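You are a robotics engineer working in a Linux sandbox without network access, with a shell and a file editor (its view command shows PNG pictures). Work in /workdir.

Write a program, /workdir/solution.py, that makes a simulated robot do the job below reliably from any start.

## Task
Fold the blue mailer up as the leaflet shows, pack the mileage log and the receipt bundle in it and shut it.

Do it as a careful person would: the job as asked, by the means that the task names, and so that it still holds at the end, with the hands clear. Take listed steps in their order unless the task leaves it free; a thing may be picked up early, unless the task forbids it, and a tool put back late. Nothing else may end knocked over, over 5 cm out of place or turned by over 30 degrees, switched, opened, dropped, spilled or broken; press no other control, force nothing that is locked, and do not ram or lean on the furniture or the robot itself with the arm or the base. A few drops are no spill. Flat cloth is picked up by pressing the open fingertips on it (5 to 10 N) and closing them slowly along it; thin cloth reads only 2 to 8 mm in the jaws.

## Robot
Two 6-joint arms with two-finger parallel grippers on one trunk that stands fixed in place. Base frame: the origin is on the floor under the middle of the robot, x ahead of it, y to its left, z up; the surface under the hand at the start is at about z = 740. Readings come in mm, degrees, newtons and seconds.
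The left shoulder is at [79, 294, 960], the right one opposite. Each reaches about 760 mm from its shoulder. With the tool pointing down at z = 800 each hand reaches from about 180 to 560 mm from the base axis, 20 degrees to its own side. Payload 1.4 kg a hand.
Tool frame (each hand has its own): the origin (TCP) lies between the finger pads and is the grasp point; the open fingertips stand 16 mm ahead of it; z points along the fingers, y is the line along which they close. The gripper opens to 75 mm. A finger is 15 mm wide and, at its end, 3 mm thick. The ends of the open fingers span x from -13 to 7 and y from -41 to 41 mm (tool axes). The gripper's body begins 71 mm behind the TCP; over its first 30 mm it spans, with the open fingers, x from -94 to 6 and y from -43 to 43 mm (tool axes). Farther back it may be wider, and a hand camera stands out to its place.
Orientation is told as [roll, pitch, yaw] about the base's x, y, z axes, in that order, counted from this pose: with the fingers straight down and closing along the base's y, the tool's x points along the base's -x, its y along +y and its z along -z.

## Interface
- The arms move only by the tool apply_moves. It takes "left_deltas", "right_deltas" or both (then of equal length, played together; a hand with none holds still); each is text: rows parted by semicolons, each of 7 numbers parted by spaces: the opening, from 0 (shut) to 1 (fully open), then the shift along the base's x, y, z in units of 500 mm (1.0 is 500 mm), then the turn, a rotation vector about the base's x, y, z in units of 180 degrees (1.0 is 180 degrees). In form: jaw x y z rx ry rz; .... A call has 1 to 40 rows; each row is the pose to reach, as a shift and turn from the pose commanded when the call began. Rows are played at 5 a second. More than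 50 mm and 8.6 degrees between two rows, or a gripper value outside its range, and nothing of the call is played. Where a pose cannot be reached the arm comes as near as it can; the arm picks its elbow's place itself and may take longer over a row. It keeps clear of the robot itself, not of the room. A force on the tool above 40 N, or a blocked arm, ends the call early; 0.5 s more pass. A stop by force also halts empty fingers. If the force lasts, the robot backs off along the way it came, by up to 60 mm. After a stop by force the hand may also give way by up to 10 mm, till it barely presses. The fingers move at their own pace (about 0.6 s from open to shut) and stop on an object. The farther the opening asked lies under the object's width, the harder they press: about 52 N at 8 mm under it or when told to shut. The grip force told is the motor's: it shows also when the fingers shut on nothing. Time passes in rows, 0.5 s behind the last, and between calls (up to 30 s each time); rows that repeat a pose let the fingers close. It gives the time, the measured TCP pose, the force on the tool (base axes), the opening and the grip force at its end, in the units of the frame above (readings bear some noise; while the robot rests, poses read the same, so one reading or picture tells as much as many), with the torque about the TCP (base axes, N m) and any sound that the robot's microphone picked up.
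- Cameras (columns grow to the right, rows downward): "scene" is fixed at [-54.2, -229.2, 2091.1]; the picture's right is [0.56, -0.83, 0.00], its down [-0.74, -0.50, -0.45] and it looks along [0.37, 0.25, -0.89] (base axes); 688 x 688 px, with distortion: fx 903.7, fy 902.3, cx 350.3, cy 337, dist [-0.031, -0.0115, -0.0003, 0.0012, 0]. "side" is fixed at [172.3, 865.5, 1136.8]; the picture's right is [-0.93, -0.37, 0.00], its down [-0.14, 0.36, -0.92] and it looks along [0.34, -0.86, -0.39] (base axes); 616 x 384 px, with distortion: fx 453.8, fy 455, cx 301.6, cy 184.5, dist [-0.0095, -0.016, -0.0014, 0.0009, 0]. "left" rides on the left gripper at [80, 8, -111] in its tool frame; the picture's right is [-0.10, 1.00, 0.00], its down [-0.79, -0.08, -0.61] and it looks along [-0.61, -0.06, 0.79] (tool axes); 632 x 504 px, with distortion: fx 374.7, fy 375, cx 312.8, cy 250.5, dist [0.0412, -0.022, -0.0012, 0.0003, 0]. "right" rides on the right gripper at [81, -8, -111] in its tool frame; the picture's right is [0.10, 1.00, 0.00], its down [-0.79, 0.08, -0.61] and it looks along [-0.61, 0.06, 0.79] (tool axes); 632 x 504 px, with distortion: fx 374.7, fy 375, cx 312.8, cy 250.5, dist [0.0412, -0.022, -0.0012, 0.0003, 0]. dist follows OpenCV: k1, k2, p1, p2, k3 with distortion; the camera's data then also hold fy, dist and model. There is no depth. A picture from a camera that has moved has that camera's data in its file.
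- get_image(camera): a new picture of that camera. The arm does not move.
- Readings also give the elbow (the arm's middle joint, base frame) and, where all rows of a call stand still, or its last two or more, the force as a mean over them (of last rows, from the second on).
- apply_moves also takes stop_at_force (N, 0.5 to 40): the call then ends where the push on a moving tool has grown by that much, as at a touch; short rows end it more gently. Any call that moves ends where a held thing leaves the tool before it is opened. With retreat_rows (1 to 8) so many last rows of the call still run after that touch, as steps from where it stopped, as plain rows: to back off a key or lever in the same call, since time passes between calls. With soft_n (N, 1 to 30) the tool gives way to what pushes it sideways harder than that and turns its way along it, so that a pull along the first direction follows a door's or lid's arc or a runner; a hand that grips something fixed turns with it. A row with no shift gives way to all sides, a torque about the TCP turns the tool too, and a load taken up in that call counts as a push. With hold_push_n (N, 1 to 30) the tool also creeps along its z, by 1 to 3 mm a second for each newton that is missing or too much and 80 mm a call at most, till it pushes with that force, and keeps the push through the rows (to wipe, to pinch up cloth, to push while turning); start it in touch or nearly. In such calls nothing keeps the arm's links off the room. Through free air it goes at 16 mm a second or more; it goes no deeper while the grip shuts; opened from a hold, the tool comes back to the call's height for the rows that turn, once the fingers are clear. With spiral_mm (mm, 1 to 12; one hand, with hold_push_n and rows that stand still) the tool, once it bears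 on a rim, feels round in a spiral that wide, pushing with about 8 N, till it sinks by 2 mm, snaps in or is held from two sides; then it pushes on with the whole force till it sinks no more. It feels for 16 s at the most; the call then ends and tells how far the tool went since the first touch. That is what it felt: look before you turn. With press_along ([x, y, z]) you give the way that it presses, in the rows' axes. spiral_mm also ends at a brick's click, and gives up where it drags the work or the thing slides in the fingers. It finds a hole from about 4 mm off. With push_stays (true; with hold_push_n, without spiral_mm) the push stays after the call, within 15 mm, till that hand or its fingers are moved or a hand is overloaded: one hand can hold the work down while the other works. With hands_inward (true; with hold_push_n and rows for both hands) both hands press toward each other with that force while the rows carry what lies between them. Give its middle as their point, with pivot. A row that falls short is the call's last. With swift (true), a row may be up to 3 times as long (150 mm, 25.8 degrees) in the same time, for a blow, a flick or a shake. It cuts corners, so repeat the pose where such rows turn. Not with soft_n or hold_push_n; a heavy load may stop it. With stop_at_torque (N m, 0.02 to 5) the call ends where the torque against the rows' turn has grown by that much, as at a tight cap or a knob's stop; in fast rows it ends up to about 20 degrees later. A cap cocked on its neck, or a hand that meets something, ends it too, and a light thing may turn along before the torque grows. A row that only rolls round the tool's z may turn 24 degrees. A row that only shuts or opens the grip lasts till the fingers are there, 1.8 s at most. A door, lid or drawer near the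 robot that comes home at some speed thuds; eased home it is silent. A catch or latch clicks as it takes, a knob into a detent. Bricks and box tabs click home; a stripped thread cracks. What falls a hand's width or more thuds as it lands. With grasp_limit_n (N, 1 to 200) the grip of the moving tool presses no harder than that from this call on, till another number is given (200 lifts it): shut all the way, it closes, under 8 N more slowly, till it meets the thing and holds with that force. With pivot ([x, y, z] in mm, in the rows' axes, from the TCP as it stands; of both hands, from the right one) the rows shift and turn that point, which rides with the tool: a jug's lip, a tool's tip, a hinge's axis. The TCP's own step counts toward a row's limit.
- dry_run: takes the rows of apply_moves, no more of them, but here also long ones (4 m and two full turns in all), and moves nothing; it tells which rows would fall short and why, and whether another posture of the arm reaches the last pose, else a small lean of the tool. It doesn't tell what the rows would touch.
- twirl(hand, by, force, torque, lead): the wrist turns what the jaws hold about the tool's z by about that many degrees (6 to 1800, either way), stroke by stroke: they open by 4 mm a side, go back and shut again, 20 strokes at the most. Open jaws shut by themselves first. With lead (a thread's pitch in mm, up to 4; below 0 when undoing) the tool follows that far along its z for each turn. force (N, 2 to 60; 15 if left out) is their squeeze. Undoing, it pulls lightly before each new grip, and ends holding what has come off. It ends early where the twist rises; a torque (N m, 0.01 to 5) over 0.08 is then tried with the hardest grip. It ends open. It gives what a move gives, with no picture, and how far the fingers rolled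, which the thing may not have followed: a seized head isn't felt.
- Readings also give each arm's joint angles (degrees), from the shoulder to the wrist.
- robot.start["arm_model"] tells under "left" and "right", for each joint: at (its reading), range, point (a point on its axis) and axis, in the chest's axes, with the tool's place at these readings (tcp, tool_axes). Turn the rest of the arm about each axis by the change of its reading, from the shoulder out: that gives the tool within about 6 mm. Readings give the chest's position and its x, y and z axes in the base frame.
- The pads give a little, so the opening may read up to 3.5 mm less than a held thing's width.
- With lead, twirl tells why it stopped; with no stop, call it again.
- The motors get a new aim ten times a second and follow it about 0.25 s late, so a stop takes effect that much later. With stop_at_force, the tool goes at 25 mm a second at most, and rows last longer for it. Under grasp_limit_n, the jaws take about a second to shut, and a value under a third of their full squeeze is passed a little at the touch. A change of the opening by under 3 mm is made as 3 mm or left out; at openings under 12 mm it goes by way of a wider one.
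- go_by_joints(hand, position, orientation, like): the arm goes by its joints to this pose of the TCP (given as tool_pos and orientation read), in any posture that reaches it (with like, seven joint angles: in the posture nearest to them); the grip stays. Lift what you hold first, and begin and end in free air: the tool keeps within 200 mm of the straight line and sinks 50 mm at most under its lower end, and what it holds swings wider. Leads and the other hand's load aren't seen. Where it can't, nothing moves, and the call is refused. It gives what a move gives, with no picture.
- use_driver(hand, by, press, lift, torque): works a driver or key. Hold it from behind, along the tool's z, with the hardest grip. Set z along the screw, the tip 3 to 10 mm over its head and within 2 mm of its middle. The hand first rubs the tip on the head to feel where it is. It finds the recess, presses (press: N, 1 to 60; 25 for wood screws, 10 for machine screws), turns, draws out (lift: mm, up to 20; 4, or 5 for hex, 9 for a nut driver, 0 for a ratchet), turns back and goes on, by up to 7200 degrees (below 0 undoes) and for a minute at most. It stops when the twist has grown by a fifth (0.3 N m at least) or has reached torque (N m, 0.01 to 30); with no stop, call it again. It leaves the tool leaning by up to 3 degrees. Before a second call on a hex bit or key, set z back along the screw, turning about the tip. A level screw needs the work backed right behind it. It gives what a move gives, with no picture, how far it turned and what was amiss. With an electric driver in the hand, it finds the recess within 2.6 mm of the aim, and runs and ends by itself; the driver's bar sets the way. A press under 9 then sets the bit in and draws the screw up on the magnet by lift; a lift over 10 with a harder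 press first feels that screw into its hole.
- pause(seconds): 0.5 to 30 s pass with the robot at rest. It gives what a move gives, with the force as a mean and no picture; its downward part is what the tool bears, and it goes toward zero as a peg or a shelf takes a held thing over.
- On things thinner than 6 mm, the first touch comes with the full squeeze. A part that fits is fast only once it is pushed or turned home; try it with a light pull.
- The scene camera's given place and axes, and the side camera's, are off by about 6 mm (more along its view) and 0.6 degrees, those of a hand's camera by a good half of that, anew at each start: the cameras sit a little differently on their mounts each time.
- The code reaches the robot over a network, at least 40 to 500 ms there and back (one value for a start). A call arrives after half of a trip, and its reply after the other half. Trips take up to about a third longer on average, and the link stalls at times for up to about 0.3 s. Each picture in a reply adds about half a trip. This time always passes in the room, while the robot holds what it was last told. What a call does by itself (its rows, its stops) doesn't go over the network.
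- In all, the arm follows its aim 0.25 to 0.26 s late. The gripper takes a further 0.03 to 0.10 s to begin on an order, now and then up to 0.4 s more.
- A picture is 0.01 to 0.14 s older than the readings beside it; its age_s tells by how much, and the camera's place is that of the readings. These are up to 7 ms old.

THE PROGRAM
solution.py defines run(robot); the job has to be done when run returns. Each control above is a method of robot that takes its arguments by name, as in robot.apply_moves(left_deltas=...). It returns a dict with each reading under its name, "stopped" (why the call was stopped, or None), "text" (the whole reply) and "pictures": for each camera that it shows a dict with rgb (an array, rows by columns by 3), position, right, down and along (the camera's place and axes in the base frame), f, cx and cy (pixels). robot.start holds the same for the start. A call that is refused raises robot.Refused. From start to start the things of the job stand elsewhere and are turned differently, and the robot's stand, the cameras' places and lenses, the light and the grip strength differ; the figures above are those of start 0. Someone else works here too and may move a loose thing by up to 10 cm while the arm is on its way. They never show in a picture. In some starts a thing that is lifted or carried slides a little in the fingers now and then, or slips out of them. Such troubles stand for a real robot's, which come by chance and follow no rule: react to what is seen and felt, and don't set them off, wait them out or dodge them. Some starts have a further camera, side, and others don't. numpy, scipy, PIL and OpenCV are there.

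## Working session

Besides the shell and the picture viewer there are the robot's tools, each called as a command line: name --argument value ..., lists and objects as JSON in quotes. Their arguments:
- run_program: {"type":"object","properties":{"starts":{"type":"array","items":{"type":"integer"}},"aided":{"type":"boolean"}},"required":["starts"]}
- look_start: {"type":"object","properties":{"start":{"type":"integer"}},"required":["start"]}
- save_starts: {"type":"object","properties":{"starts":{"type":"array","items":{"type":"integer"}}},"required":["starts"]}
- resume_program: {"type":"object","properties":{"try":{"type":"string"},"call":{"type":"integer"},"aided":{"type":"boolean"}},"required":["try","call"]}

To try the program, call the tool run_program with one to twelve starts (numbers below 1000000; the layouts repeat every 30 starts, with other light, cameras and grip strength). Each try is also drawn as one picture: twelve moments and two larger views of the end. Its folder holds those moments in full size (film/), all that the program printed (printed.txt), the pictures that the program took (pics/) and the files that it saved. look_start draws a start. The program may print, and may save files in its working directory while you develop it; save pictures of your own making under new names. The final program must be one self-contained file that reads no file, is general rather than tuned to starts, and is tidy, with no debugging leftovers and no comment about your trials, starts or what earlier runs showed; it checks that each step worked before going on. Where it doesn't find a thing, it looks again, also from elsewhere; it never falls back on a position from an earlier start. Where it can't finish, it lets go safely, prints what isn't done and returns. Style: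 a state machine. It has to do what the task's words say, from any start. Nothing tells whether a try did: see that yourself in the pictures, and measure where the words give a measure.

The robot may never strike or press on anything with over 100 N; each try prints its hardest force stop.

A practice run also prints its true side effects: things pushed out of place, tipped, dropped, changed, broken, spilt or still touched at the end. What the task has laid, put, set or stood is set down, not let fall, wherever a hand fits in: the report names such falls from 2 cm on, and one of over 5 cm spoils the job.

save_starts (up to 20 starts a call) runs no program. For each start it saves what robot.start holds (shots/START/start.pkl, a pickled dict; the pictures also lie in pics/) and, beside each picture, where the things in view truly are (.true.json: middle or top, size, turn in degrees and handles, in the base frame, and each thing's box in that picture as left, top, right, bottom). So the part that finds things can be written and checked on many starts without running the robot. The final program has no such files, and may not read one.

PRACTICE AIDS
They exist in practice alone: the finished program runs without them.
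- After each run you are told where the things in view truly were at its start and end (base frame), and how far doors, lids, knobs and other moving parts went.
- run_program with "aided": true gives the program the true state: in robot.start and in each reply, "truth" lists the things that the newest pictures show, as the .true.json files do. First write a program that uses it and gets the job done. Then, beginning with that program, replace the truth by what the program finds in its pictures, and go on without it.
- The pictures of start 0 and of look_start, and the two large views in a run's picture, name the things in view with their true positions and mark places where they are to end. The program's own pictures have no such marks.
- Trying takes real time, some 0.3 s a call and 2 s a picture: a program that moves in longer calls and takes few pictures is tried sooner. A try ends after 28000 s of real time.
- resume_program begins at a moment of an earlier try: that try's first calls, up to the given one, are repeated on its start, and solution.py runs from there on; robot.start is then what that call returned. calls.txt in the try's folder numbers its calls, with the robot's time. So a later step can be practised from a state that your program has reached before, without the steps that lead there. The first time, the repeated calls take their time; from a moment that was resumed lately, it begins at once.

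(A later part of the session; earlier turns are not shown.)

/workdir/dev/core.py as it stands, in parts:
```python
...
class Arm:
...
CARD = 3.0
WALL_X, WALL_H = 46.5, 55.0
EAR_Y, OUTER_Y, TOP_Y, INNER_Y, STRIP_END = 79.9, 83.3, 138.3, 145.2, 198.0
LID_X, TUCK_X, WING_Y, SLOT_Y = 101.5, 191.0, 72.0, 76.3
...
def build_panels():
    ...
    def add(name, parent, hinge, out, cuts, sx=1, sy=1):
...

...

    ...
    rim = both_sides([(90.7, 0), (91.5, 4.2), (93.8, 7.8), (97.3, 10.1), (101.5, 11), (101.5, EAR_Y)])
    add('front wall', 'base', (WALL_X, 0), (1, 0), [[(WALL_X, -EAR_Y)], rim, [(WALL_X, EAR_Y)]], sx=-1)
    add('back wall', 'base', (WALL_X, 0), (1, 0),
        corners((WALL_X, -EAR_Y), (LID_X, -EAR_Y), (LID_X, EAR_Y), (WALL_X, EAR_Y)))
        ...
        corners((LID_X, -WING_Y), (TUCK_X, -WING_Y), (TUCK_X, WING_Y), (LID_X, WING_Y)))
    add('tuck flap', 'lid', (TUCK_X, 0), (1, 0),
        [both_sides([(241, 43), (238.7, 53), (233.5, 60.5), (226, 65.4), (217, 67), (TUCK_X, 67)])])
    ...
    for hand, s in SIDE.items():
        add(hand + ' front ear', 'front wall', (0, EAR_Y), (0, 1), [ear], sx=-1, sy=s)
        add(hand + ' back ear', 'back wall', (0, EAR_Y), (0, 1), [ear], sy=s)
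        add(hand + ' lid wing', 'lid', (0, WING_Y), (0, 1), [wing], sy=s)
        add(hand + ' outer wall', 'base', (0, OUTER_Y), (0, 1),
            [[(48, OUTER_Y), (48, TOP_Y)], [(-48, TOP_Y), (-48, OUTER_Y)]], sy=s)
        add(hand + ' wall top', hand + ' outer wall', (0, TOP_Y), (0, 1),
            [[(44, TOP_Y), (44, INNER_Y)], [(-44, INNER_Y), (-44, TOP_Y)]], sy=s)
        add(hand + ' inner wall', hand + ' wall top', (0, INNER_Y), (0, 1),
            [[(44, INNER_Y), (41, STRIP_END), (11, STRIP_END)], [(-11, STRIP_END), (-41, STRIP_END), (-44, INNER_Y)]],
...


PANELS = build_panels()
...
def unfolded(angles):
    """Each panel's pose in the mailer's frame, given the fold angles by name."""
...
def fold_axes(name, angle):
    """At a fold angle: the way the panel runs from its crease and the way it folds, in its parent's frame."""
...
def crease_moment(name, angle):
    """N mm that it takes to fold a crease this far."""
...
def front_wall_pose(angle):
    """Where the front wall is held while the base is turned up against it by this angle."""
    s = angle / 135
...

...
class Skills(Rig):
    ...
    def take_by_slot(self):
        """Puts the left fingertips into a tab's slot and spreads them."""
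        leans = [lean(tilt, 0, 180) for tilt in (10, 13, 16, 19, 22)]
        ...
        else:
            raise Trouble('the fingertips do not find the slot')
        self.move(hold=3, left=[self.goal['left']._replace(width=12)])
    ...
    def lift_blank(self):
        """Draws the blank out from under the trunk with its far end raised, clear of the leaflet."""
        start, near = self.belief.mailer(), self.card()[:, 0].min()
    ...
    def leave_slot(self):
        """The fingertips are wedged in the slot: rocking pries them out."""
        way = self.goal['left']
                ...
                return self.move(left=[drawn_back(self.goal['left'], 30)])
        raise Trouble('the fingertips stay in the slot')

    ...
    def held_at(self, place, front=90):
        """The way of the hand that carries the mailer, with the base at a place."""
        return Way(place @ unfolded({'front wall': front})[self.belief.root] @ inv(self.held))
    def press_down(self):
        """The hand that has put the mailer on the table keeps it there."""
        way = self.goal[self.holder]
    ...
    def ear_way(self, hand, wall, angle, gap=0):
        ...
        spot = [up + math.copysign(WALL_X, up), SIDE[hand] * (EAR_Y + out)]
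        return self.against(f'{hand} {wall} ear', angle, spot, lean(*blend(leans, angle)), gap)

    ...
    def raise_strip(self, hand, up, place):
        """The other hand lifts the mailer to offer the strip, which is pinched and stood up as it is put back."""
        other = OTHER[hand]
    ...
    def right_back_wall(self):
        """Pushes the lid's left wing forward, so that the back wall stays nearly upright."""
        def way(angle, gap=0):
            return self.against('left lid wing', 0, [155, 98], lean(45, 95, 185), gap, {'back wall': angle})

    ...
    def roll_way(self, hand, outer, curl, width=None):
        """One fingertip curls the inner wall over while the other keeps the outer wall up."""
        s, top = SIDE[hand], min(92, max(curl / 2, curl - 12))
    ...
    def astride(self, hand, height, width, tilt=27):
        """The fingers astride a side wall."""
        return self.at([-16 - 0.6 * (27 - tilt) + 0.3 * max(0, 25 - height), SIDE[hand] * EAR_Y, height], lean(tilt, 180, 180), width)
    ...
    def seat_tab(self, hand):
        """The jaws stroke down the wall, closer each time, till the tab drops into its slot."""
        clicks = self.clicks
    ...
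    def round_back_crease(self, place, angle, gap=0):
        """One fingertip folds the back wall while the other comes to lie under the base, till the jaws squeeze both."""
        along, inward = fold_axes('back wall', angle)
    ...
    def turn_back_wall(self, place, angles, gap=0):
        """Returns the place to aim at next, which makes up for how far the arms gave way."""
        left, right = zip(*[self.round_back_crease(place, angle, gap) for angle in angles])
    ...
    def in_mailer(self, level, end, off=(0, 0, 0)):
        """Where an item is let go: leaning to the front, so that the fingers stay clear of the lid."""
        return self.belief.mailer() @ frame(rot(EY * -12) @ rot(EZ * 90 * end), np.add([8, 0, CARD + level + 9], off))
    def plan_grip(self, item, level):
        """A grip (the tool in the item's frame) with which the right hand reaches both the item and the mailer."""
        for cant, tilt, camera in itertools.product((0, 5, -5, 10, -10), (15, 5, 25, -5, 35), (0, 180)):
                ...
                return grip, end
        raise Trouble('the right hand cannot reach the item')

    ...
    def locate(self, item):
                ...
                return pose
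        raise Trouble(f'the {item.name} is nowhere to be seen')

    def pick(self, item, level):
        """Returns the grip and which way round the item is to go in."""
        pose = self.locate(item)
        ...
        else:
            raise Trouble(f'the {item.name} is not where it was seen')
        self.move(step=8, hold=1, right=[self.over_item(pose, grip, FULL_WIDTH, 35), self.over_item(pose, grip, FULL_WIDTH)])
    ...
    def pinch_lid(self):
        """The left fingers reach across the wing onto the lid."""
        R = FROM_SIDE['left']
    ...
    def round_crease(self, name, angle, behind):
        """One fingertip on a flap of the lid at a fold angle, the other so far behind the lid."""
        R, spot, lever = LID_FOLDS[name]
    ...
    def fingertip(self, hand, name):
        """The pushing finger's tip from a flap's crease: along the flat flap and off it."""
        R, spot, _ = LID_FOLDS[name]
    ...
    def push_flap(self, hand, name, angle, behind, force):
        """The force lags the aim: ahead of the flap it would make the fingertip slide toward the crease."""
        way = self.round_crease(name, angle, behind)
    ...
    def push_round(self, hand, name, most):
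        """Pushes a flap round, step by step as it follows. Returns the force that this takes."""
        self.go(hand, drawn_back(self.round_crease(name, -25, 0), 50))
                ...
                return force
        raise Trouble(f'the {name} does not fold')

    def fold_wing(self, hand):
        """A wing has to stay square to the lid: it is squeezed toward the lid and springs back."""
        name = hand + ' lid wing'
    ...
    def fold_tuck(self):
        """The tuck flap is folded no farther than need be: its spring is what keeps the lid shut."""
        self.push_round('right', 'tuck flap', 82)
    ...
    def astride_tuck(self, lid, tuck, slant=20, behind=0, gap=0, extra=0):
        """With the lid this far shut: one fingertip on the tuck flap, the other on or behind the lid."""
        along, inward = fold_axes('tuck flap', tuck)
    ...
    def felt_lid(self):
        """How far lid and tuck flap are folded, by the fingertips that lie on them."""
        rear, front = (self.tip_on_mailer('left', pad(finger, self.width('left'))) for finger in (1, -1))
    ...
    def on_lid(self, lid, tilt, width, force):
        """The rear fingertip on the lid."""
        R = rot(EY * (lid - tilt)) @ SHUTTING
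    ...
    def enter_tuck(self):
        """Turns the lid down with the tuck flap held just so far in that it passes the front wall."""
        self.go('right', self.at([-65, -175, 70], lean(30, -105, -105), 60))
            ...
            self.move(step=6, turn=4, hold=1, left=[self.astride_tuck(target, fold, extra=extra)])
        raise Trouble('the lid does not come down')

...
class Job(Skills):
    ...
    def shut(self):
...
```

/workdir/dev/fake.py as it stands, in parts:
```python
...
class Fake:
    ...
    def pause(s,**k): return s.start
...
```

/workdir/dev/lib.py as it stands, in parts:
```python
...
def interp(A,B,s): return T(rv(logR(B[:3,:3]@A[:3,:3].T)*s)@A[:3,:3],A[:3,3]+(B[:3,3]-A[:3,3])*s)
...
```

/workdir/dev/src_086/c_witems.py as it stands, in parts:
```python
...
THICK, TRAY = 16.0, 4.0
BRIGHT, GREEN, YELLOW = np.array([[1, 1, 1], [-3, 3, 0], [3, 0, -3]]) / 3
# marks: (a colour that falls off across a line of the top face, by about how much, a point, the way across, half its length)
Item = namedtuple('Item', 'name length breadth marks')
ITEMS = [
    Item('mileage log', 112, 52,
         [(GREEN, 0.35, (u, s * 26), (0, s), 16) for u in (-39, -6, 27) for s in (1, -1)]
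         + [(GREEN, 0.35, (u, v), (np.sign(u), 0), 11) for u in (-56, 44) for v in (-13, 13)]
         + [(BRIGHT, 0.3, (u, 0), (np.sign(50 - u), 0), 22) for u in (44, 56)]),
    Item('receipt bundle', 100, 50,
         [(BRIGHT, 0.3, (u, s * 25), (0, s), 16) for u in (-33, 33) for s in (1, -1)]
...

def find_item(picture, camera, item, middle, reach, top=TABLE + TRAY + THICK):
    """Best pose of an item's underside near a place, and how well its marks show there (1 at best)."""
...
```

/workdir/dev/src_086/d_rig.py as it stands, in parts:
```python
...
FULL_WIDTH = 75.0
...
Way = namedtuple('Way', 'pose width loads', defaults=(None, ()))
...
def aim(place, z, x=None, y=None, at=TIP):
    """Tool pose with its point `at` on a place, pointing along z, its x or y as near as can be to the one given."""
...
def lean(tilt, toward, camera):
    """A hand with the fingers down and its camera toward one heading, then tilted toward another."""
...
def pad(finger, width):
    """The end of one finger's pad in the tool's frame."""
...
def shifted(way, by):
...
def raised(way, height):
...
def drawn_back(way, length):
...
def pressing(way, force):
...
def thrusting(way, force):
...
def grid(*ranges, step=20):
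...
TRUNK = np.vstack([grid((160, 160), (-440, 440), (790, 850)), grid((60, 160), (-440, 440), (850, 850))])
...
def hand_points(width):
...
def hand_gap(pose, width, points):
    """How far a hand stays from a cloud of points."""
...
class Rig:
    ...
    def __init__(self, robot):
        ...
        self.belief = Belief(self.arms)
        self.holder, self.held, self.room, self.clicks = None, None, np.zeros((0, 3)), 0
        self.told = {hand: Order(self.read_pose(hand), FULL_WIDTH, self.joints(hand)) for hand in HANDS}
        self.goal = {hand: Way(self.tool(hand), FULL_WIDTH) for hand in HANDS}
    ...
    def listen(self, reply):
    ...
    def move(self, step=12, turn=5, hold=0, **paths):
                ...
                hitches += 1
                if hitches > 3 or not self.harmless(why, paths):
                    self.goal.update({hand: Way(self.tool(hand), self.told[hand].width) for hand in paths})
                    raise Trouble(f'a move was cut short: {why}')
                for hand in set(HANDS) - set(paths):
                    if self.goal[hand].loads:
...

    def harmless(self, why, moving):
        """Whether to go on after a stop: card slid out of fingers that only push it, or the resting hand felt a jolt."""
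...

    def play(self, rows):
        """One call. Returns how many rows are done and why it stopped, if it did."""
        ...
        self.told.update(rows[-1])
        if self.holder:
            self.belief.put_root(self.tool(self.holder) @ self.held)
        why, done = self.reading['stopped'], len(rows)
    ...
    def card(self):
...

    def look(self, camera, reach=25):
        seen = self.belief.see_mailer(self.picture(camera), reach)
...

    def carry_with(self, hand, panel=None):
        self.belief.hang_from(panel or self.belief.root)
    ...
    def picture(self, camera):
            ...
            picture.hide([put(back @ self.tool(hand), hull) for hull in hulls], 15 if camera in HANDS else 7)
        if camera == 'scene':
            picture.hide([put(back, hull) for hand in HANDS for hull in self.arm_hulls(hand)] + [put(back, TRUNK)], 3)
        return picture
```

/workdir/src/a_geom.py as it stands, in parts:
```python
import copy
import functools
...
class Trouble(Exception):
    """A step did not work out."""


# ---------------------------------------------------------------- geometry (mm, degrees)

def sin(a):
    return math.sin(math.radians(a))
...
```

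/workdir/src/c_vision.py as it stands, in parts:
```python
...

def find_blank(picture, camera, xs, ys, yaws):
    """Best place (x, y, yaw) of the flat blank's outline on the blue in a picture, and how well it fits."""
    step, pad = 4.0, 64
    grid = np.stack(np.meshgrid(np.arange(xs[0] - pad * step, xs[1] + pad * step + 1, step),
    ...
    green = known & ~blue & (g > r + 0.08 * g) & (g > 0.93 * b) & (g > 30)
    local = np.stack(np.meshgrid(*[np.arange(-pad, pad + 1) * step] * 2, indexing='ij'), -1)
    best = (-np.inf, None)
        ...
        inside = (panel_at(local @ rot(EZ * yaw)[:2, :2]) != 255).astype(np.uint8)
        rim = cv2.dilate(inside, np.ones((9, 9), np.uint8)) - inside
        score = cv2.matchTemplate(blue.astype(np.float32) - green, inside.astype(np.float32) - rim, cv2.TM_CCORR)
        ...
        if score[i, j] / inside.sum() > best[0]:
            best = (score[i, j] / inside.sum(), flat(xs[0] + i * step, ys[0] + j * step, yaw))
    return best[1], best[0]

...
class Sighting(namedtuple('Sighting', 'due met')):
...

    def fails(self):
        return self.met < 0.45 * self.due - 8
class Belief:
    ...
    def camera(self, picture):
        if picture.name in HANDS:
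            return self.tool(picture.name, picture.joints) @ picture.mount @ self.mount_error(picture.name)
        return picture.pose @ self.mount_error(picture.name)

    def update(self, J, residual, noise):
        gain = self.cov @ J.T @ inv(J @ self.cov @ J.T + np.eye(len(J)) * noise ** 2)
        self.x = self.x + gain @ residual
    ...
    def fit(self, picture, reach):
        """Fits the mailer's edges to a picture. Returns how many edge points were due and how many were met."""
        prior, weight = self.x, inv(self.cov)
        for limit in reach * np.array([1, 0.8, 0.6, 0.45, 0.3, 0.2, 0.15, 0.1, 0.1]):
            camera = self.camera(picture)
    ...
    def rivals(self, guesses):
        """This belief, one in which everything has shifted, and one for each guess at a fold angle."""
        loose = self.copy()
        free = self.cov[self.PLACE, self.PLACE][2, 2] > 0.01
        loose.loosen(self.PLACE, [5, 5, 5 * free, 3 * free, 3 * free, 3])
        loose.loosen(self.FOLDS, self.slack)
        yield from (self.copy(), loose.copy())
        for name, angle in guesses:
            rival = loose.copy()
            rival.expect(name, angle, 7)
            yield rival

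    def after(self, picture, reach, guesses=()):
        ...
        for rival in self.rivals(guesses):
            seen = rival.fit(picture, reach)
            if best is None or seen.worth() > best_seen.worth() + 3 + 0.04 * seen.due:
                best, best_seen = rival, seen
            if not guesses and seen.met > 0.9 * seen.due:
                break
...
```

View /workdir/pics/v.png

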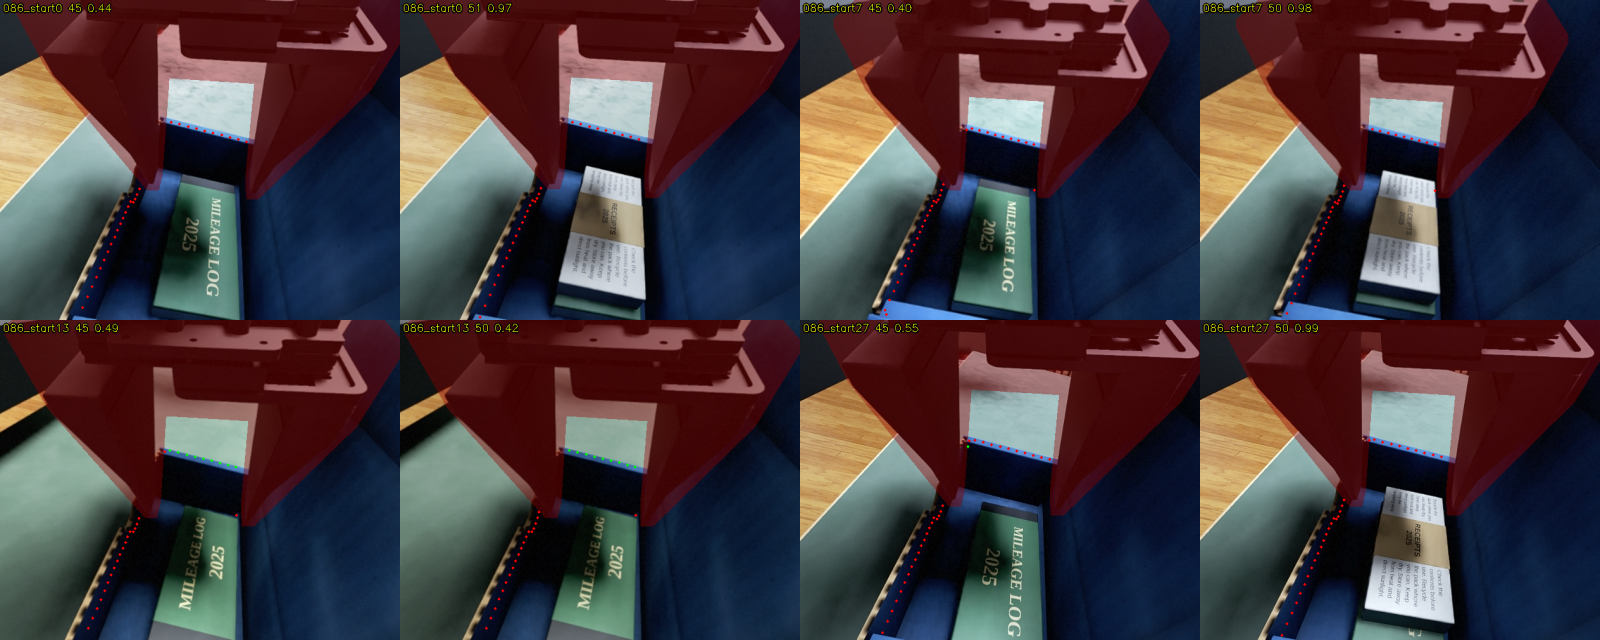

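```bash
cd /workdir; python3 - <<'EOF'
def edit(p,*pairs):
    s=open(p).read()
    for a,b in pairs:
        if isinstance(a,tuple):
            i=s.index(a[0]); j=s.index(a[1],i) if a[1] else len(s); s=s[:i]+b+s[j:]
        else:
            assert s.count(a)==1,(p,a,s.count(a)); s=s.replace(a,b)
    open(p,'w').write(s)
open('dev/ed.py','w').write('''def edit(p,*pairs):
    p='/workdir/src/'+p; s=open(p).read()
    for a,b in pairs:
        if isinstance(a,tuple):
            assert s.count(a[0])==1,(p,a,s.count(a[0])); i=s.index(a[0]); j=s.index(a[1],i) if a[1] else len(s); s=s[:i]+b+s[j:]
        else:
            assert s.count(a)==1,(p,a,s.count(a)); s=s.replace(a,b)
    open(p,'w').write(s)
''')
edit('src/a_geom.py',('''    """A step did not work out."""
''','''    """A step did not work out."""


class Lost(Trouble):
    """The mailer is not where it was believed to be."""
'''))
edit('src/c_vision.py',(('def find_blank','    step, pad = 4.0'),'''def find_outline(picture, camera, angles, middle, reach):
    """The best place on the table for the mailer's outline on the blue in a picture, within reach of a point."""
    xs, ys = np.add.outer(middle[:2], [-reach, reach])
'''),
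(('    local = np.stack(np.meshgrid(*[np.arange(-pad','        rim = cv2'),'''    best, eye = (-np.inf, None), camera[:3, 3]
    for yaw in range(-69, 70, 3):
        inside = np.zeros((2 * pad + 1, 2 * pad + 1), np.uint8)
        for name, pose in unfolded(angles).items():
            corners = put(flat(*middle[:2], yaw) @ pose, np.insert(PANELS[name].outline, 2, CARD, 1))
            shadow = eye + (corners - eye) * (TABLE + CARD - eye[2]) / (corners[:, 2:] - eye[2]) - middle
            cv2.fillPoly(inside, [np.round(shadow[:, 1::-1] / step + pad).astype(np.int32)], 1)
'''),
('''ys[0] + j * step, yaw))
    return best[1], best[0]''','''ys[0] + j * step, yaw))
    return best[1]'''),
('''        loose = self.copy()
        free = self.cov[self.PLACE, self.PLACE][2, 2] > 0.01
        loose.loosen(self.PLACE, [5, 5, 5 * free, 3 * free, 3 * free, 3])
        loose.loosen(self.FOLDS, self.slack)
        yield from (self.copy(), loose.copy())
        for name, angle in guesses:
            rival = loose.copy()
            rival.expect(name, angle, 7)
            yield rival
''','''        yield self.copy()
        aloft = self.mailer()[2, 3] > TABLE + 5
        for shift, guess in [(5, None)] + [(3, guess) for guess in guesses] + [(14, None)]:
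            rival = self.copy()
            rival.loosen(self.PLACE, shift * np.array([1, 1, aloft, 0.6 * aloft, 0.6 * aloft, 0.6]))
            rival.loosen(self.FOLDS, self.slack)
            if guess:
                rival.expect(*guess, 7)
            yield rival
'''),
('"""This belief, one in which everything has shifted, and one for each guess at a fold angle."""','"""This belief, some in which everything has shifted, and one for each guess at a fold angle."""'),
('''            seen = rival.fit(picture, reach)
''','''            seen = rival.fit(picture, reach if best is None else 1.4 * reach)
'''),
('if not guesses and seen.met > 0.9 * seen.due:','if not guesses and seen.met >= 0.85 * seen.due:'))
edit('src/c_witems.py',
("""# marks: (a colour""","""# least, least_packed: how well the marks must show outside and inside the mailer.
# marks: (a colour"""),
("'name length breadth marks'","'name breadth least least_packed marks'"),
("Item('mileage log', 112, 52,","Item('mileage log', 52, 0.43, 0.28,"),
("Item('receipt bundle', 100, 50,","Item('receipt bundle', 50, 0.55, 0.62,"),
("middle, reach, top=TABLE + TRAY + THICK):","middle, reach, top):"))
edit('src/d_rig.py',
("""        self.holder, self.held, self.room, self.clicks = None, None, np.zeros((0, 3)), 0
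""","""        self.holder = None  # the hand that grips the mailer
        self.held = None  # where the mailer is in that hand, unless it stands on the table
        self.load = None  # what the right hand has picked up to pack
        self.room, self.clicks = np.zeros((0, 3)), 0
"""),
("""                if hitches > 3 or not self.harmless(why, paths):
                    self.goal.update({hand: Way(self.tool(hand), self.told[hand].width) for hand in paths})
                    raise Trouble(f'a move was cut short: {why}')
""","""                trouble = self.trouble_with(why, paths, hitches)
                if trouble:
                    self.goal.update({hand: Way(self.tool(hand), self.told[hand].width) for hand in paths})
                    raise trouble
"""),
(('    def harmless','    def play'),'''    def trouble_with(self, why, moving, hitches):
        """Nothing is amiss if card slid out of fingers that only push it, or if the resting hand felt a jolt."""
        named = re.search(r'\\((\\w+) hand\\)', why)
        hand, slipped = named and named[1], 'left the tool' in why
        if slipped and self.load and hand == 'right':
            self.load = None
            return Trouble('the load slipped out of the fingers')
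        if slipped and hand == self.holder:
            self.carry_with(None)
            return Lost('the mailer slipped out of the fingers')
        if hitches > 8 or not slipped and hand in (None, *moving):
            return Trouble(f'a move was cut short: {why}')

'''),
("""        if self.holder:
            self.belief.put_root""","""        if self.held is not None:
            self.belief.put_root"""),
(('    def look(','    def carry_with'),'''    def look(self, camera, guesses=(), reach=25):
        self.belief, seen = self.belief.after(self.picture(camera), reach, guesses)
        if seen.fails():
            raise Lost(f'the {camera} camera does not show the mailer where it should be')
        if self.held is not None:
            self.carry_with(self.holder)
        return seen

    def measure(self, camera, name, *angles):
        """Looks how far a crease is folded, with some angles in mind."""
        self.look(camera, [(name, angle) for angle in angles])

    def wait(self, seconds):
        self.reading = self.listen(self.robot.pause(seconds=seconds))

    def grip(self, hand, width):
        self.move(hold=3, **{hand: [self.goal[hand]._replace(width=width)]})

    def relax(self, hand):
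        self.move(hold=1, **{hand: [self.goal[hand]._replace(loads=())]})

'''),
("""        if camera == 'scene':
            picture.hide([put(back, hull) for hand in HANDS for hull in self.arm_hulls(hand)] + [put(back, TRUNK)], 3)
        return picture

""","""        picture.hide([put(back, TRUNK)], 21 if camera in HANDS else 3)
        if camera == 'scene':
            picture.hide([put(back, hull) for hand in HANDS for hull in self.arm_hulls(hand)], 3)
        return picture
"""))
EOF
cat > src/e_steps.py <<'EOF'


# ---------------------------------------------------------------- finding and holding the mailer

SURVEY = {'left': [(330, 140, 1080), (300, 320, 1060), (330, -20, 1060)],
          'right': [(300, -240, 1000), (440, -240, 1000), (370, -120, 1000), (370, -370, 1000), (270, -80, 1000)]}
# Where the mailer is put for each part of the work, so that both arms reach it.
HANDOVER = frame(rot(EZ * 55) @ rot(EY * 5), [345, 115, 950])
ALOFT = frame(rot(EZ * 86) @ rot(EY * -5) @ rot(EX * 62), [395, 25, 1155])
EAR_PLACE = {'left': flat(360, 165, 0), 'right': flat(363, 254, -21)}
ROLL_PLACE = {'left': flat(368, 160, 0), 'right': flat(365, 150, 0)}
STRIP_OFFER = {'left': flat(360, 60, 12, TABLE + 90) @ about(-48 * EY, EX * 20),
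               'right': flat(360, 190, -8, TABLE + 60) @ about(80 * EY, EX * -20)}
PACKING_PLACE = flat(352, 120, 0)
# The right hand on the front wall as that lies flat, and the hands at the sides of the lid as that lies flat.
FRONT_GRIP = aim([-WALL_X - 16, -48, CARD / 2], [cos(30), sin(30), 0], x=-EY)
FROM_SIDE = {'left': aim([0, 0, 0], [-sin(38), -cos(38), 0], x=EX)[:3, :3],
             'right': aim([0, 0, 0], [-sin(22), cos(22), 0], x=-EX)[:3, :3]}


def folded(name, angle):
    return unfolded({name: angle})[name]


class Holding(Rig):
    def viewpoints(self, hand):
        """The scene camera, and then a hand's camera from one place after another."""
        yield 'scene'
        for place in SURVEY[hand]:
            way = Way(frame(lean(0, 0, 180), place), FULL_WIDTH)
            if self.reaches(hand, way) and self.route(hand, way):
                self.go(hand, way)
                yield hand

    def find_mailer(self):
        for camera in self.viewpoints('left'):
            picture, belief = self.picture(camera), self.belief.copy()
            pose = flat(350, 100, 0)
            for reach in (400, 60):
                pose = find_outline(picture, belief.camera(picture), belief.angles(), pose[:3, 3], reach)
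            belief.lay_mailer(8, 3, pose)
            belief, seen = belief.after(picture, 8 if camera == 'scene' else 25)
            if seen.met > max(25, 0.55 * seen.due):
                self.belief = belief
                return
        raise Trouble('the mailer is nowhere to be seen')

    def calibrate(self):
        """Learns where hands and cameras truly are, from views of the flat blank."""
        behind = grid((-40, 560), (0, 280))
        leaflet = max(self.card()[:, 0].max() + 10, 480)
        self.room = np.c_[leaflet + 0.65 * behind[:, 1], behind + [0, TABLE]]
        base = self.belief.mailer()
        over = flat(np.clip(base[0, 3], 300, 360), base[1, 3], heading(base[:3, 0]) / 2)
        for hand, s in SIDE.items():
            for place, z, x in (((10, s * 20, 170), (0, -s * 0.15, -1), (-0.3, s, 0)),
                                ((30, s * 70, 110), (0.1, -s * 0.1, -1), (-1, s * 0.3, 0)),
                                ((-10, s * 30, 90), (0, -s * 0.5, -1), (0, s, 0))):
                self.go_any(hand, [Way(over @ aim(np.add(place, [0, s * 60 * k, 0]), np.add(z, [0.4 * k, -s * k, 0]), x=x))
                                   for k in (0, 0.2, 0.4, 0.6, 0.8, 1)])
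                picture = self.picture(hand)
                self.belief.see_fingertips(picture)
                self.belief.fit(picture, 45)
            self.park(hand)
        if self.belief.fit(self.picture('scene'), 4).share() < 0.75:
            raise Lost('the blank has been moved')

    def tip_on_mailer(self, hand, point=TIP):
        return put(inv(self.belief.mailer()) @ self.tool(hand), point)

    def lid(self):
        return self.belief.mailer() @ unfolded(self.belief.angles())['lid']

    def held_at(self, place, front=90):
        """The way of the hand that carries the mailer, with the base at a place."""
        return Way(place @ unfolded({'front wall': front})[self.belief.root] @ inv(self.held))

    def press_down(self):
        """The hand that has put the mailer on the table keeps it there."""
        way = self.goal[self.holder]
        if self.holder == 'left':
            self.grip('left', 16)
            self.grip('left', 0)
        self.move(hold=1, **{self.holder: [pressing(way, -8 * EZ)]})
        self.belief.expect('front wall', 89, 1.5)
        self.belief.lay_mailer(4, 2)
        self.held = None

    def shift(self, place, panel='base'):
        self.relax(self.holder)
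        self.carry_with(self.holder, panel)
        self.move(**{self.holder: [self.held_at(pose) for pose in
                                   (frame(p=8 * EZ) @ self.belief.mailer(), frame(p=8 * EZ) @ place, place)]})

    def let_go(self, hand, width=30):
        self.relax(hand)
        self.grip(hand, max(width, self.told[hand].width))
        if self.holder == hand:
            self.carry_with(None)
            self.belief.lay_mailer(3, 2)
        self.move(step=12, **{hand: [drawn_back(self.goal[hand], 70)]})

    def take_by_slot(self):
        """Puts the left fingertips into a tab's slot and spreads them."""
        def clear(R):
            return hand_gap(self.at([0, SLOT_Y, -5], R).pose, 0, TRUNK) > 25

        def tap(y):
            way = self.at([-1, y, CARD + 1.3], R, 0)
            self.move(step=6, hold=1, left=[raised(way, 7), way, pressing(way, -5 * EZ)])
            return self.tip_on_mailer('left')[2]

        R = next(filter(clear, (lean(tilt, 0, 180) for tilt in range(10, 40))), lean(40, 0, 180))
        self.go('left', self.at([0, SLOT_Y, 28], R, 0))
        self.belief.lay_mailer(2, 1)
        self.look('scene')
        self.look('left')
        level = tap(68)
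        for off in (0, 1, -1, 2, -2, 3, -3, 4, -4, 5, -5):
            if tap(SLOT_Y + 1 + off) < level - 1.6:
                self.move(hold=1, left=[pressing(self.goal['left'], -14 * EZ)])
                self.grip('left', 12)
                if self.width('left') > 4:
                    raise Trouble('the fingertips slid out of the slot')
                return self.carry_with('left')
        raise Trouble('the fingertips do not find the slot')

    def lift_blank(self):
        """Draws the blank out from under the trunk with its far end raised, clear of the leaflet."""
        start, near = self.belief.mailer(), self.card()[:, 0].min()
        out = max(0, 188 - near)
        tilt = 9 + out / 9

        def tipped(angle, ahead, height):
            return frame(p=[ahead, 0, height]) @ about([near, 0, TABLE], -angle * EY) @ start

        self.carry(tipped(0, 0, 6), tipped(tilt / 2, out / 4, 16), tipped(tilt, out, 20), step=8)
        self.carry(tipped(tilt, out, 60), tipped(5, 205 - near, 150), HANDOVER, step=15, turn=4)

    def pinch_base(self):
        R = aim([0, 0, 0], EX, x=-EY)[:3, :3]
        self.belief.loosen(Belief.PLACE, [2, 2, 2, 2, 2, 1])
        self.look('left')
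        self.go('right', self.at([-125, 0, CARD / 2], R, 50))
        self.move(right=[self.at([-50, 0, CARD / 2], R, 24), self.at([-26, 0, CARD / 2], R, 24)], step=8, hold=1)
        self.grip('right', 0)
        self.carry_with('right')

    def leave_slot(self):
        """The fingertips are wedged in the slot: rocking pries them out."""
        way = self.goal['left']
        for angle in (16, 24, 32, 40):
            self.move(step=6, hold=1, left=[raised(way._replace(pose=way.pose @ about(TIP, EX * angle)), angle / 2.4)])
            if self.width('left') > 5:
                return self.move(left=[drawn_back(self.goal['left'], 30)])
        raise Trouble('the fingertips stay in the slot')

    def pinch_lid(self):
        """The left fingers reach across the wing onto the lid."""
        grip = frame(FROM_SIDE['left'], [138, 50, CARD / 2] - FROM_SIDE['left'] @ TIP)
        self.go('left', drawn_back(Way(self.lid() @ grip, 36), 95))
        self.look('scene')
        self.look('left')
        self.move(step=10, hold=1, left=[Way(self.lid() @ grip)])
        self.grip('left', 0)
        self.carry_with('left', 'lid')

    def pinch_front(self):
        """The right fingers reach down the front wall of the finished tray."""
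        R = lean(15, -90, -90)
        self.go('right', self.at([-56, -62, 85], R, 36))
        self.look('scene')
        self.look('right')
        self.move(step=10, hold=1, right=[self.at([-55, -52, 50], R), self.at([-53, -45, 24], R), self.at([-WALL_X, -42, 11], R, 20)])
        self.grip('right', 0)
        self.carry_with('right', 'base')

    def astride(self, hand, height, width, tilt=27):
        """The fingers astride a side wall."""
        return self.at([-16 - 0.6 * (27 - tilt) + 0.3 * max(0, 25 - height), SIDE[hand] * EAR_Y, height], lean(tilt, 180, 180), width)

    # The holds that the steps ask for.

    def hold_base(self):
        """The right hand holds the base in the air, from the front."""
        if self.belief.angle('back wall') < 25:
            self.take_by_slot()
            self.lift_blank()
            self.pinch_base()
            self.leave_slot()
        else:
            self.pinch_lid()
            self.carry_with('left', 'base')
            self.carry(frame(p=40 * EZ) @ self.belief.mailer(), HANDOVER, step=15, turn=4)
            self.pinch_base()
            self.let_go('left')

    def hold_front_wall(self):
        """The right hand holds the loose front wall upright, with the base on the table."""
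        def way(width):
            return Way(self.belief.mailer() @ folded('front wall', self.belief.angle('front wall')) @ FRONT_GRIP, width)

        if not self.holder:
            self.go('right', drawn_back(way(40), 75))
            self.measure('right', 'front wall', 50, 65, 80)
            self.move(step=10, hold=1, right=[way(30)])
            self.grip('right', 0)
            self.carry_with('right', 'front wall')
            self.shift(EAR_PLACE['left'], 'front wall')
        else:
            self.move(step=15, turn=4, right=[self.held_at(frame(p=height * EZ) @ EAR_PLACE['left'], front)
                                              for height, front in ((130, 62), (55, 62), (10, 78), (0, 90))])
        self.press_down()
        self.look('scene')

    def hold_left_wall(self):
        """The left hand holds the finished left wall, with the base on the table."""
        if not self.holder:
            self.go('left', self.astride('left', 90, 34, 19))
            self.look('left')
        self.move(hold=1, left=[self.astride('left', 76, 34, 19)])
        self.move(hold=1, left=[self.astride('left', 25, 34, 19)])
        self.grip('left', 0)
        relieved = self.holder
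        self.carry_with('left', 'base')
        if relieved:
            self.let_go('right', 24)
            self.park('right')
        self.shift(EAR_PLACE['right'])
        self.press_down()
        self.look('scene')

    def hold_nothing(self):
        """The mailer stands free at its packing place."""
        self.park(*(hand for hand in HANDS if hand != self.holder))
        if np.any(np.greater(apart(self.belief.mailer(), PACKING_PLACE), (25, 10))):
            if not self.holder:
                self.pinch_front()
            self.shift(PACKING_PLACE)
        if self.holder:
            self.let_go(self.holder)
            self.park(*HANDS)
        self.look('scene')

    def hold_lid(self):
        self.hold_nothing()
        self.pinch_lid()
        self.move(left=[pressing(self.goal['left'], -3 * EZ)])

    def hold_front(self):
        self.hold_nothing()
        self.pinch_front()
        self.move(hold=1, right=[pressing(self.goal['right'], -8 * EZ)])

    # Getting clear after a trouble.

    def withdraw(self, hand):
        """Takes a hand out of whatever it is at, and parks it."""
        if hand == 'right' and self.load:
            self.put_back()
        with contextlib.suppress(Trouble):
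            if hand_gap(self.tool(hand), self.width(hand), self.card()) < 20 or hand == self.holder:
                self.let_go(hand, 20)
        self.park(hand)

    def put_back(self):
        item, picked = self.load
        self.move(step=20, right=[raised(self.goal['right'], max(0, picked.pose[2, 3] + 100 - self.goal['right'].pose[2, 3])),
                                  raised(picked, 100)])
        self.move(step=8, hold=1, right=[picked])
        self.grip('right', item.breadth + 14)
        self.load = None
        self.move(right=[raised(self.goal['right'], 70)])

    def lay_down(self):
        """Brings the carried mailer as near to the table as the hand can take it."""
        hand, front = self.holder, self.belief.angle('front wall')
        self.carry_with(hand, 'base')
        here = self.belief.mailer()
        if here[2, 3] > TABLE + 12:
            place = flat(330, 130, 55 if front < 25 else 0)
            ways = [self.held_at(frame(p=height * EZ) @ place) for height in range(200 if front < 25 else 60, -1, -10)]
            self.move(step=15, turn=4, **{hand: [self.goal[hand]] + list(itertools.takewhile(
                lambda way: self.reaches(hand, way) and put(way.pose, hand_points(0))[:, 2].min() > TABLE - 1, ways))})
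        if hand == 'left' and self.told['left'].width > self.width('left') + 5:
            self.leave_slot()


# ---------------------------------------------------------------- folding the walls

SETTING_TIME = 5  # seconds for which a crease is held, so that it keeps its fold
# How a hand leans at an ear at three fold angles; where it pushes, up the wall and out; how far it folds the ear.
EAR_PUSHES = {
    ('left', 'back'): ({-36: (52, 125, 230), 60: (56, 139, 205), 155: (64, 143, 195)}, (28, 33), 151),
    ('left', 'front'): ({0: (47, 103, 120), 60: (43, 107, 124), 155: (49, 85, 83)}, (-26, 31), 148),
    ('right', 'back'): ({-36: (67, -86, 1), 60: (46, -105, -53), 155: (44, -129, -85)}, (27, 32), 153),
    ('right', 'front'): ({0: (33, -70, -84), 60: (42, -87, -94), 155: (40, -89, -84)}, (-27, 32), 148)}


def front_wall_pose(angle):
    """Where the front wall is held while the base is turned up against it by this angle."""
    s = angle / 135
    return frame(rot(EZ * (44 + 22 * s)) @ rot(EY * (30 - 8 * s)) @ rot(EX * (33 + 16 * s)), [425, 40, 975])


class Folding(Holding):
    """A crease springs back by two fifths, so each is folded well past its place. The steps return whether they worked."""

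    def present(self, pose):
        self.park('left')
        self.carry(pose, step=15, turn=4)
        self.belief.loosen(Belief.PLACE, [3, 3, 3, 2, 2, 2])

    def round_back_crease(self, place, angle, gap=0):
        """One fingertip folds the back wall while the other comes to lie under the base, till the jaws squeeze both."""
        along, inward = fold_axes('back wall', angle)
        slope = np.interp(angle, [0, 110], [47, 12])
        upper = [WALL_X, 20, CARD / 2] + 44 * along - (CARD / 2 + gap) * inward
        width = (upper[2] + np.interp(angle, [0, 90, 125, 138], [25, 14, 10, 0])) / cos(slope)
        push = place[:3, :3] @ inward * np.interp(angle, [0, 15, 130, 145], [0, 6, 6, 3]) * (gap == 0)
        pose = place @ aim(upper, [-cos(slope), 0, sin(slope)], x=-EY, at=pad(1, width))
        return (Way(pose, width, [(push, pad(1, width))]),
                self.goal['right']._replace(loads=[(-push, put(self.held, upper))]))

    def turn_back_wall(self, place, angles, gap=0):
        """Returns the place to aim at next, which makes up for how far the arms gave way."""
        left, right = zip(*[self.round_back_crease(place, angle, gap) for angle in angles])
        self.move(left=left, right=right, step=12, turn=6, hold=1)
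        lag = put(self.belief.mailer() @ inv(place) @ left[-1].pose, TIP) - put(self.tool('left'), TIP)
        return frame(p=0.7 * lag) @ place

    def fold_back_wall(self):
        self.present(ALOFT)
        self.look('scene')
        self.go('left', drawn_back(self.round_back_crease(self.belief.mailer(), 0, 14)[0], 45))
        self.look('left')
        place = start = self.belief.mailer()
        self.turn_back_wall(place, (0,), 14)
        for angles in ((0, 15, 30), (45, 60), (75, 90), (105, 115), (130,), (138,), (148,)):
            place = self.turn_back_wall(place, angles)
            self.belief.expect('back wall', 0.6 * angles[-1], 8)
        for _ in range(2):
            lever = WALL_X - self.tip_on_mailer('left', pad(1, self.width('left')))[0]
            self.grip('left', 2 + lever * 0.5)
        self.wait(SETTING_TIME)
        self.turn_back_wall(place, (140, 125), 1)
        self.turn_back_wall(start, (110, 95, 85), 8)
        self.belief.expect('back wall', 87, 6)
        for hand in HANDS:
            self.belief.expect(hand + ' back ear', -28, 8)
        self.move(left=[drawn_back(self.goal['left'], 70)])
        self.present(front_wall_pose(0))
        self.measure('scene', 'back wall', 75, 60, 45, 25, 5)
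        return self.belief.angle('back wall') > 65

    def strip_way(self, hand, outer, place=None, y=133, width=0, slant=20):
        """A hand that pinches the side strip from its end."""
        s, place = SIDE[hand], self.belief.mailer() if place is None else place
        grip = aim([-16, s * y, CARD / 2], [sin(slant), -s * cos(slant), 0], x=-EX)
        return Way(place @ folded(hand + ' outer wall', outer) @ grip, width)

    def turn_front_wall(self, angles, strip):
        self.move(step=12, turn=5, right=[Way(front_wall_pose(a) @ inv(self.held)) for a in angles],
                  left=[Way(front_wall_pose(a) @ inv(folded('front wall', a)) @ strip) for a in angles])
        self.belief.expect('front wall', angles[-1], 5)

    def fold_front_wall(self):
        """The left hand takes the blank by its strip, the right one moves to the front wall, and they fold it between them."""
        self.present(front_wall_pose(0))
        self.look('scene')
        self.go('left', self.strip_way('left', 0, y=230, width=50, slant=0))
        self.look('left')
        self.move(step=10, hold=1, left=[self.strip_way('left', 0, y=y, width=width, slant=0) for y, width in ((185, 50), (135, 26))])
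        self.grip('left', 0)
        self.hold = None
        self.carry_with('left')
        self.grip('right', 16)
        self.move(step=8, hold=1, right=[Way(self.belief.mailer() @ folded('front wall', self.belief.angle('front wall')) @ FRONT_GRIP)])
        self.grip('right', 0)
        self.carry_with('right', 'front wall')
        strip = inv(self.belief.mailer()) @ self.goal['left'].pose
        self.turn_front_wall((10, 30, 50, 70, 90, 105, 118), strip)
        self.wait(SETTING_TIME)
        self.turn_front_wall((100, 80, 62), strip)
        self.belief.expect('back wall', 78, 6)
        self.grip('left', 30)
        self.move(step=15, left=[drawn_back(self.goal['left'], 90)])
        self.park('left')
        self.belief.loosen(Belief.PLACE, [3, 3, 3, 2, 2, 2])
        self.measure('scene', 'front wall', 50, 35, 15)
        return self.belief.angle('front wall') > 35

    def ear_way(self, hand, wall, angle, gap=0):
        leans, (up, out), _ = EAR_PUSHES[hand, wall]
        spot = [up + math.copysign(WALL_X, up), SIDE[hand] * (EAR_Y + out)]
        return self.against(f'{hand} {wall} ear', angle, spot, lean(*blend(leans, angle)), gap)

    def fold_ear(self, hand, wall):
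        name = f'{hand} {wall} ear'
        self.go(hand, drawn_back(self.ear_way(hand, wall, self.belief.angle(name), 10), 35))
        self.look(hand)
        start = self.belief.angle(name)
        self.move(step=8, **{hand: [self.ear_way(hand, wall, start, 10)]
                             + [self.ear_way(hand, wall, a) for a in np.linspace(start, EAR_PUSHES[hand, wall][2], 11)]})
        self.wait(SETTING_TIME)
        self.move(step=8, **{hand: [self.ear_way(hand, wall, 120), raised(self.ear_way(hand, wall, 85), 5),
                                    raised(self.ear_way(hand, wall, 85), 50)]})
        self.belief.expect(name, 92, 5)
        self.look(hand, [(name, 70), (name, 45), (name, start), ('back wall', self.belief.angle('back wall') - 8)])

    def fold_ears(self, hand):
        def loose():
            return [wall for wall in ('back', 'front') if self.belief.angle(f'{hand} {wall} ear') < 72]

        for wall in loose():
            self.fold_ear(hand, wall)
        self.park(hand)
        return not loose()

    def raise_strip(self, hand):
        """The other hand lifts the mailer to offer the strip, which is pinched and stood up as it is put back."""
        other, name, place = OTHER[hand], hand + ' outer wall', ROLL_PLACE[hand]
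        self.relax(other)
        self.carry_with(other, 'front wall' if hand == 'left' else 'base')
        start = self.belief.mailer()
        self.move(hold=1, **{other: [self.held_at(frame(p=15 * EZ) @ start, 80), self.held_at(frame(p=70 * EZ) @ start, 58),
                                     self.held_at(STRIP_OFFER[hand], 45)]})
        if hand == 'left':
            self.belief.expect('front wall', 50, 8)
        self.belief.loosen(Belief.PLACE, [4, 4, 4, 2, 2, 2])
        self.look('scene')
        outer = self.belief.angle(name)
        self.go(hand, self.strip_way(hand, outer, y=225, width=50))
        self.look(hand)
        here = self.belief.mailer()
        self.move(step=10, hold=1, **{hand: [self.strip_way(hand, outer, y=190, width=50), self.strip_way(hand, outer, width=24)]})
        self.grip(hand, 0)
        stages = [(between(here, place, 0.3), 55, 25), (frame(p=30 * EZ) @ place, 70, 55), (place, 78, 75), (place, 90, 88)]
        self.move(step=10, **{other: [self.held_at(pose, front) for pose, front, _ in stages],
                              hand: [self.strip_way(hand, angle, pose) for pose, _, angle in stages]})
        self.belief.expect(name, 40, 6)
        self.grip(hand, 30)
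        self.move(step=15, **{hand: [drawn_back(self.goal[hand], 80)]})
        self.press_down()
        self.measure(hand, name, 20, 0)
        return self.belief.angle(name) > 22

    def right_back_wall(self):
        """Pushes the lid's left wing forward, so that the back wall stays nearly upright."""
        def way(angle, gap=0):
            return self.against('left lid wing', 0, [155, 98], lean(45, 95, 185), gap, {'back wall': angle})

        start = self.belief.angle('back wall')
        self.go('left', drawn_back(way(start, 12), 45))
        self.move(step=10, hold=1, left=[way(start, 12)] + [way(a) for a in np.linspace(start, 100, 4)])
        self.move(step=15, left=[drawn_back(self.goal['left'], 60)])
        self.belief.expect('back wall', 89, 4)
        self.measure('left', 'back wall', 78)
        return self.belief.angle('back wall') > 81

    def roll_way(self, hand, outer, curl, width=None):
        """One fingertip curls the inner wall over while the other keeps the outer wall up."""
        s, top = SIDE[hand], min(92, max(curl / 2, curl - 12))
        poses = unfolded({hand + ' outer wall': outer, hand + ' wall top': top, hand + ' inner wall': curl - top})
        inner, wall = poses[hand + ' inner wall'], poses[hand + ' outer wall']
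        upper = put(inner, [-16, s * (INNER_Y + 34), 0])
        lower = put(wall, [-16, s * (OUTER_Y + np.interp(curl, [110, 180], [42, 22])), 0])
        across = lower - upper
        slope = min(45, max(0, math.degrees(math.atan2(-across[2], s * across[1]))))
        width = norm(across) if width is None else width
        way = self.at(upper, lean(slope, s * 90, 180) @ rot(EY * -27), width, pad(-s, width))
        push = np.interp(curl, [0, 25, 90, 150], [1.2, 3.5, 3.5, 2]) * (inner[:3, 2] * [0, curl < 90, 1])
        return pressing(way, self.belief.mailer()[:3, :3] @ push)

    def roll_strip(self, hand):
        s, turned = SIDE[hand], self.belief.mailer()[:3, :3]
        start = self.roll_way(hand, self.belief.angle(hand + ' outer wall'), 0, 30)
        self.go(hand, shifted(start, turned @ [0, s * 35, 25]))
        self.move(step=8, turn=4, hold=1, **{hand: [shifted(start, turned @ [0, s * 20, -10]), start,
                                                    self.roll_way(hand, 65, 10, 30), self.roll_way(hand, 88, 25, 45)]
                                             + [self.roll_way(hand, 90, curl) for curl in (50, 75, 90, 105, 115)]})
        self.wait(SETTING_TIME)
        self.move(step=8, turn=4, **{hand: [self.roll_way(hand, 90, curl) for curl in (135, 150)] + [self.astride(hand, 34, 24)]})

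    def seat_tab(self, hand):
        """The jaws stroke down the wall, closer each time, till the tab drops into its slot."""
        clicks = self.clicks
        for width in (10.6, 10, 9.4, 10.3, 9.7, 9, 11.2, 10.6, 10, 9.4, 8.6):
            self.move(**{hand: [self.goal[hand]._replace(width=15, loads=()), self.astride(hand, 36, 15)]})
            self.move(hold=2, **{hand: [self.astride(hand, 36, width)]})
            self.move(step=3, hold=1, **{hand: [thrusting(self.astride(hand, height, width), 8) for height in (33, 14)]})
            if self.clicks > clicks:
                break

    def press_wall_top(self, hand):
        s = SIDE[hand]
        self.grip(hand, 16)
        top = self.at([-24, s * 78, 58], lean(17, 180, 180 + s * 28), 0)
        self.move(**{hand: [self.astride(hand, 45, 26), self.astride(hand, 74, 26), raised(top, 16)]}, hold=2)
        self.move(step=6, hold=2, **{hand: [top, thrusting(top, 16)]})
        self.move(**{hand: [top, raised(top, 16)]})

    def lock_wall(self, hand):
        """Rolls the strip over the ears, till its tab clicks into the slot."""
        clicks = self.clicks
        self.roll_strip(hand)
        self.seat_tab(hand)
        self.press_wall_top(hand)
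        if self.clicks > clicks:
            for name, angle in (('outer wall', 90), ('wall top', 93), ('inner wall', 87), ('front ear', 90), ('back ear', 90)):
                self.belief.expect(f'{hand} {name}', angle, 1)
            self.belief.expect('back wall', 90, 2)
        return self.clicks > clicks


# ---------------------------------------------------------------- packing

ABOVE = np.array([-14.0, 0, 66])


class Packing(Folding):
    def in_mailer(self, level, end, off=(0, 0, 0)):
        """Where an item is let go: leaning to the front, so that the fingers stay clear of the lid."""
        return self.belief.mailer() @ frame(rot(EY * -12) @ rot(EZ * 90 * end), np.add([8, 0, CARD + level + 9], off))

    def plan_grip(self, pose, level):
        """A grip (the tool in the item's frame) with which the right hand reaches both the item and the mailer."""
        for cant, tilt, camera in itertools.product((0, 5, -5, 10, -10), (15, 5, 25, -5, 35), (0, 180)):
            grip = frame(rot(EX * cant) @ lean(tilt, camera, camera), [0, 0, 3 + abs(cant) / 3]) @ frame(p=-TIP)
            end = 1 if camera else -1
            poses = [frame(p=h * EZ) @ pose for h in (0, 70)] + [self.in_mailer(level, end), self.in_mailer(0, end, ABOVE)]
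            if all(self.reaches('right', Way(pose @ grip, 70), 8) for pose in poses):
                return grip, end
        raise Trouble('the right hand cannot reach the item')

    def see_item(self, camera, item, middle, reach, top=TABLE + TRAY + THICK, least=None):
        picture = self.picture(camera)
        pose, fit = find_item(picture, self.belief.camera(picture), item, middle, reach, top)
        return pose if fit > (least or item.least) else None

    def locate(self, item):
        for camera in self.viewpoints('right'):
            pose = self.see_item(camera, item, (430, -200), 320)
            if pose is not None:
                return pose
        raise Trouble(f'the {item.name} is nowhere to be seen')

    def pick(self, item, level):
        """Returns the grip and which way round the item is to go in."""
        pose = self.locate(item)
        for _ in range(5):
            grip, end = self.plan_grip(pose, level)
            self.go('right', raised(Way(pose @ grip, FULL_WIDTH), 60))
            aimed, pose = pose, self.see_item('right', item, pose[:2, 3], 110)
            if pose is None:
                pose = self.locate(item)
                continue
            if pose[:3, 0] @ aimed[:3, 0] < 0:
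                pose = pose @ flat(0, 0, 180, 0)
            if max(apart(pose, aimed)) < 15:
                break
        else:
            raise Trouble(f'the {item.name} is not where it was seen')
        way = Way(pose @ grip)
        self.move(step=8, hold=1, right=[raised(way, 35), way])
        self.grip('right', item.breadth - 5)
        if self.reading['right_gripper_force'] < 8 or abs(self.width('right') - item.breadth) > 6:
            self.grip('right', FULL_WIDTH)
            self.move(right=[raised(way, 70)])
            raise Trouble(f'the fingers do not have the {item.name}')
        self.load = item, way
        self.move(step=12, right=[raised(way, 70)])
        return grip, end

    def lies_inside(self, item, level):
        top = TABLE + CARD + level + THICK
        return self.see_item('right', item, self.belief.mailer()[:2, 3], 30, top, item.least_packed) is not None

    def pack(self, item, level):
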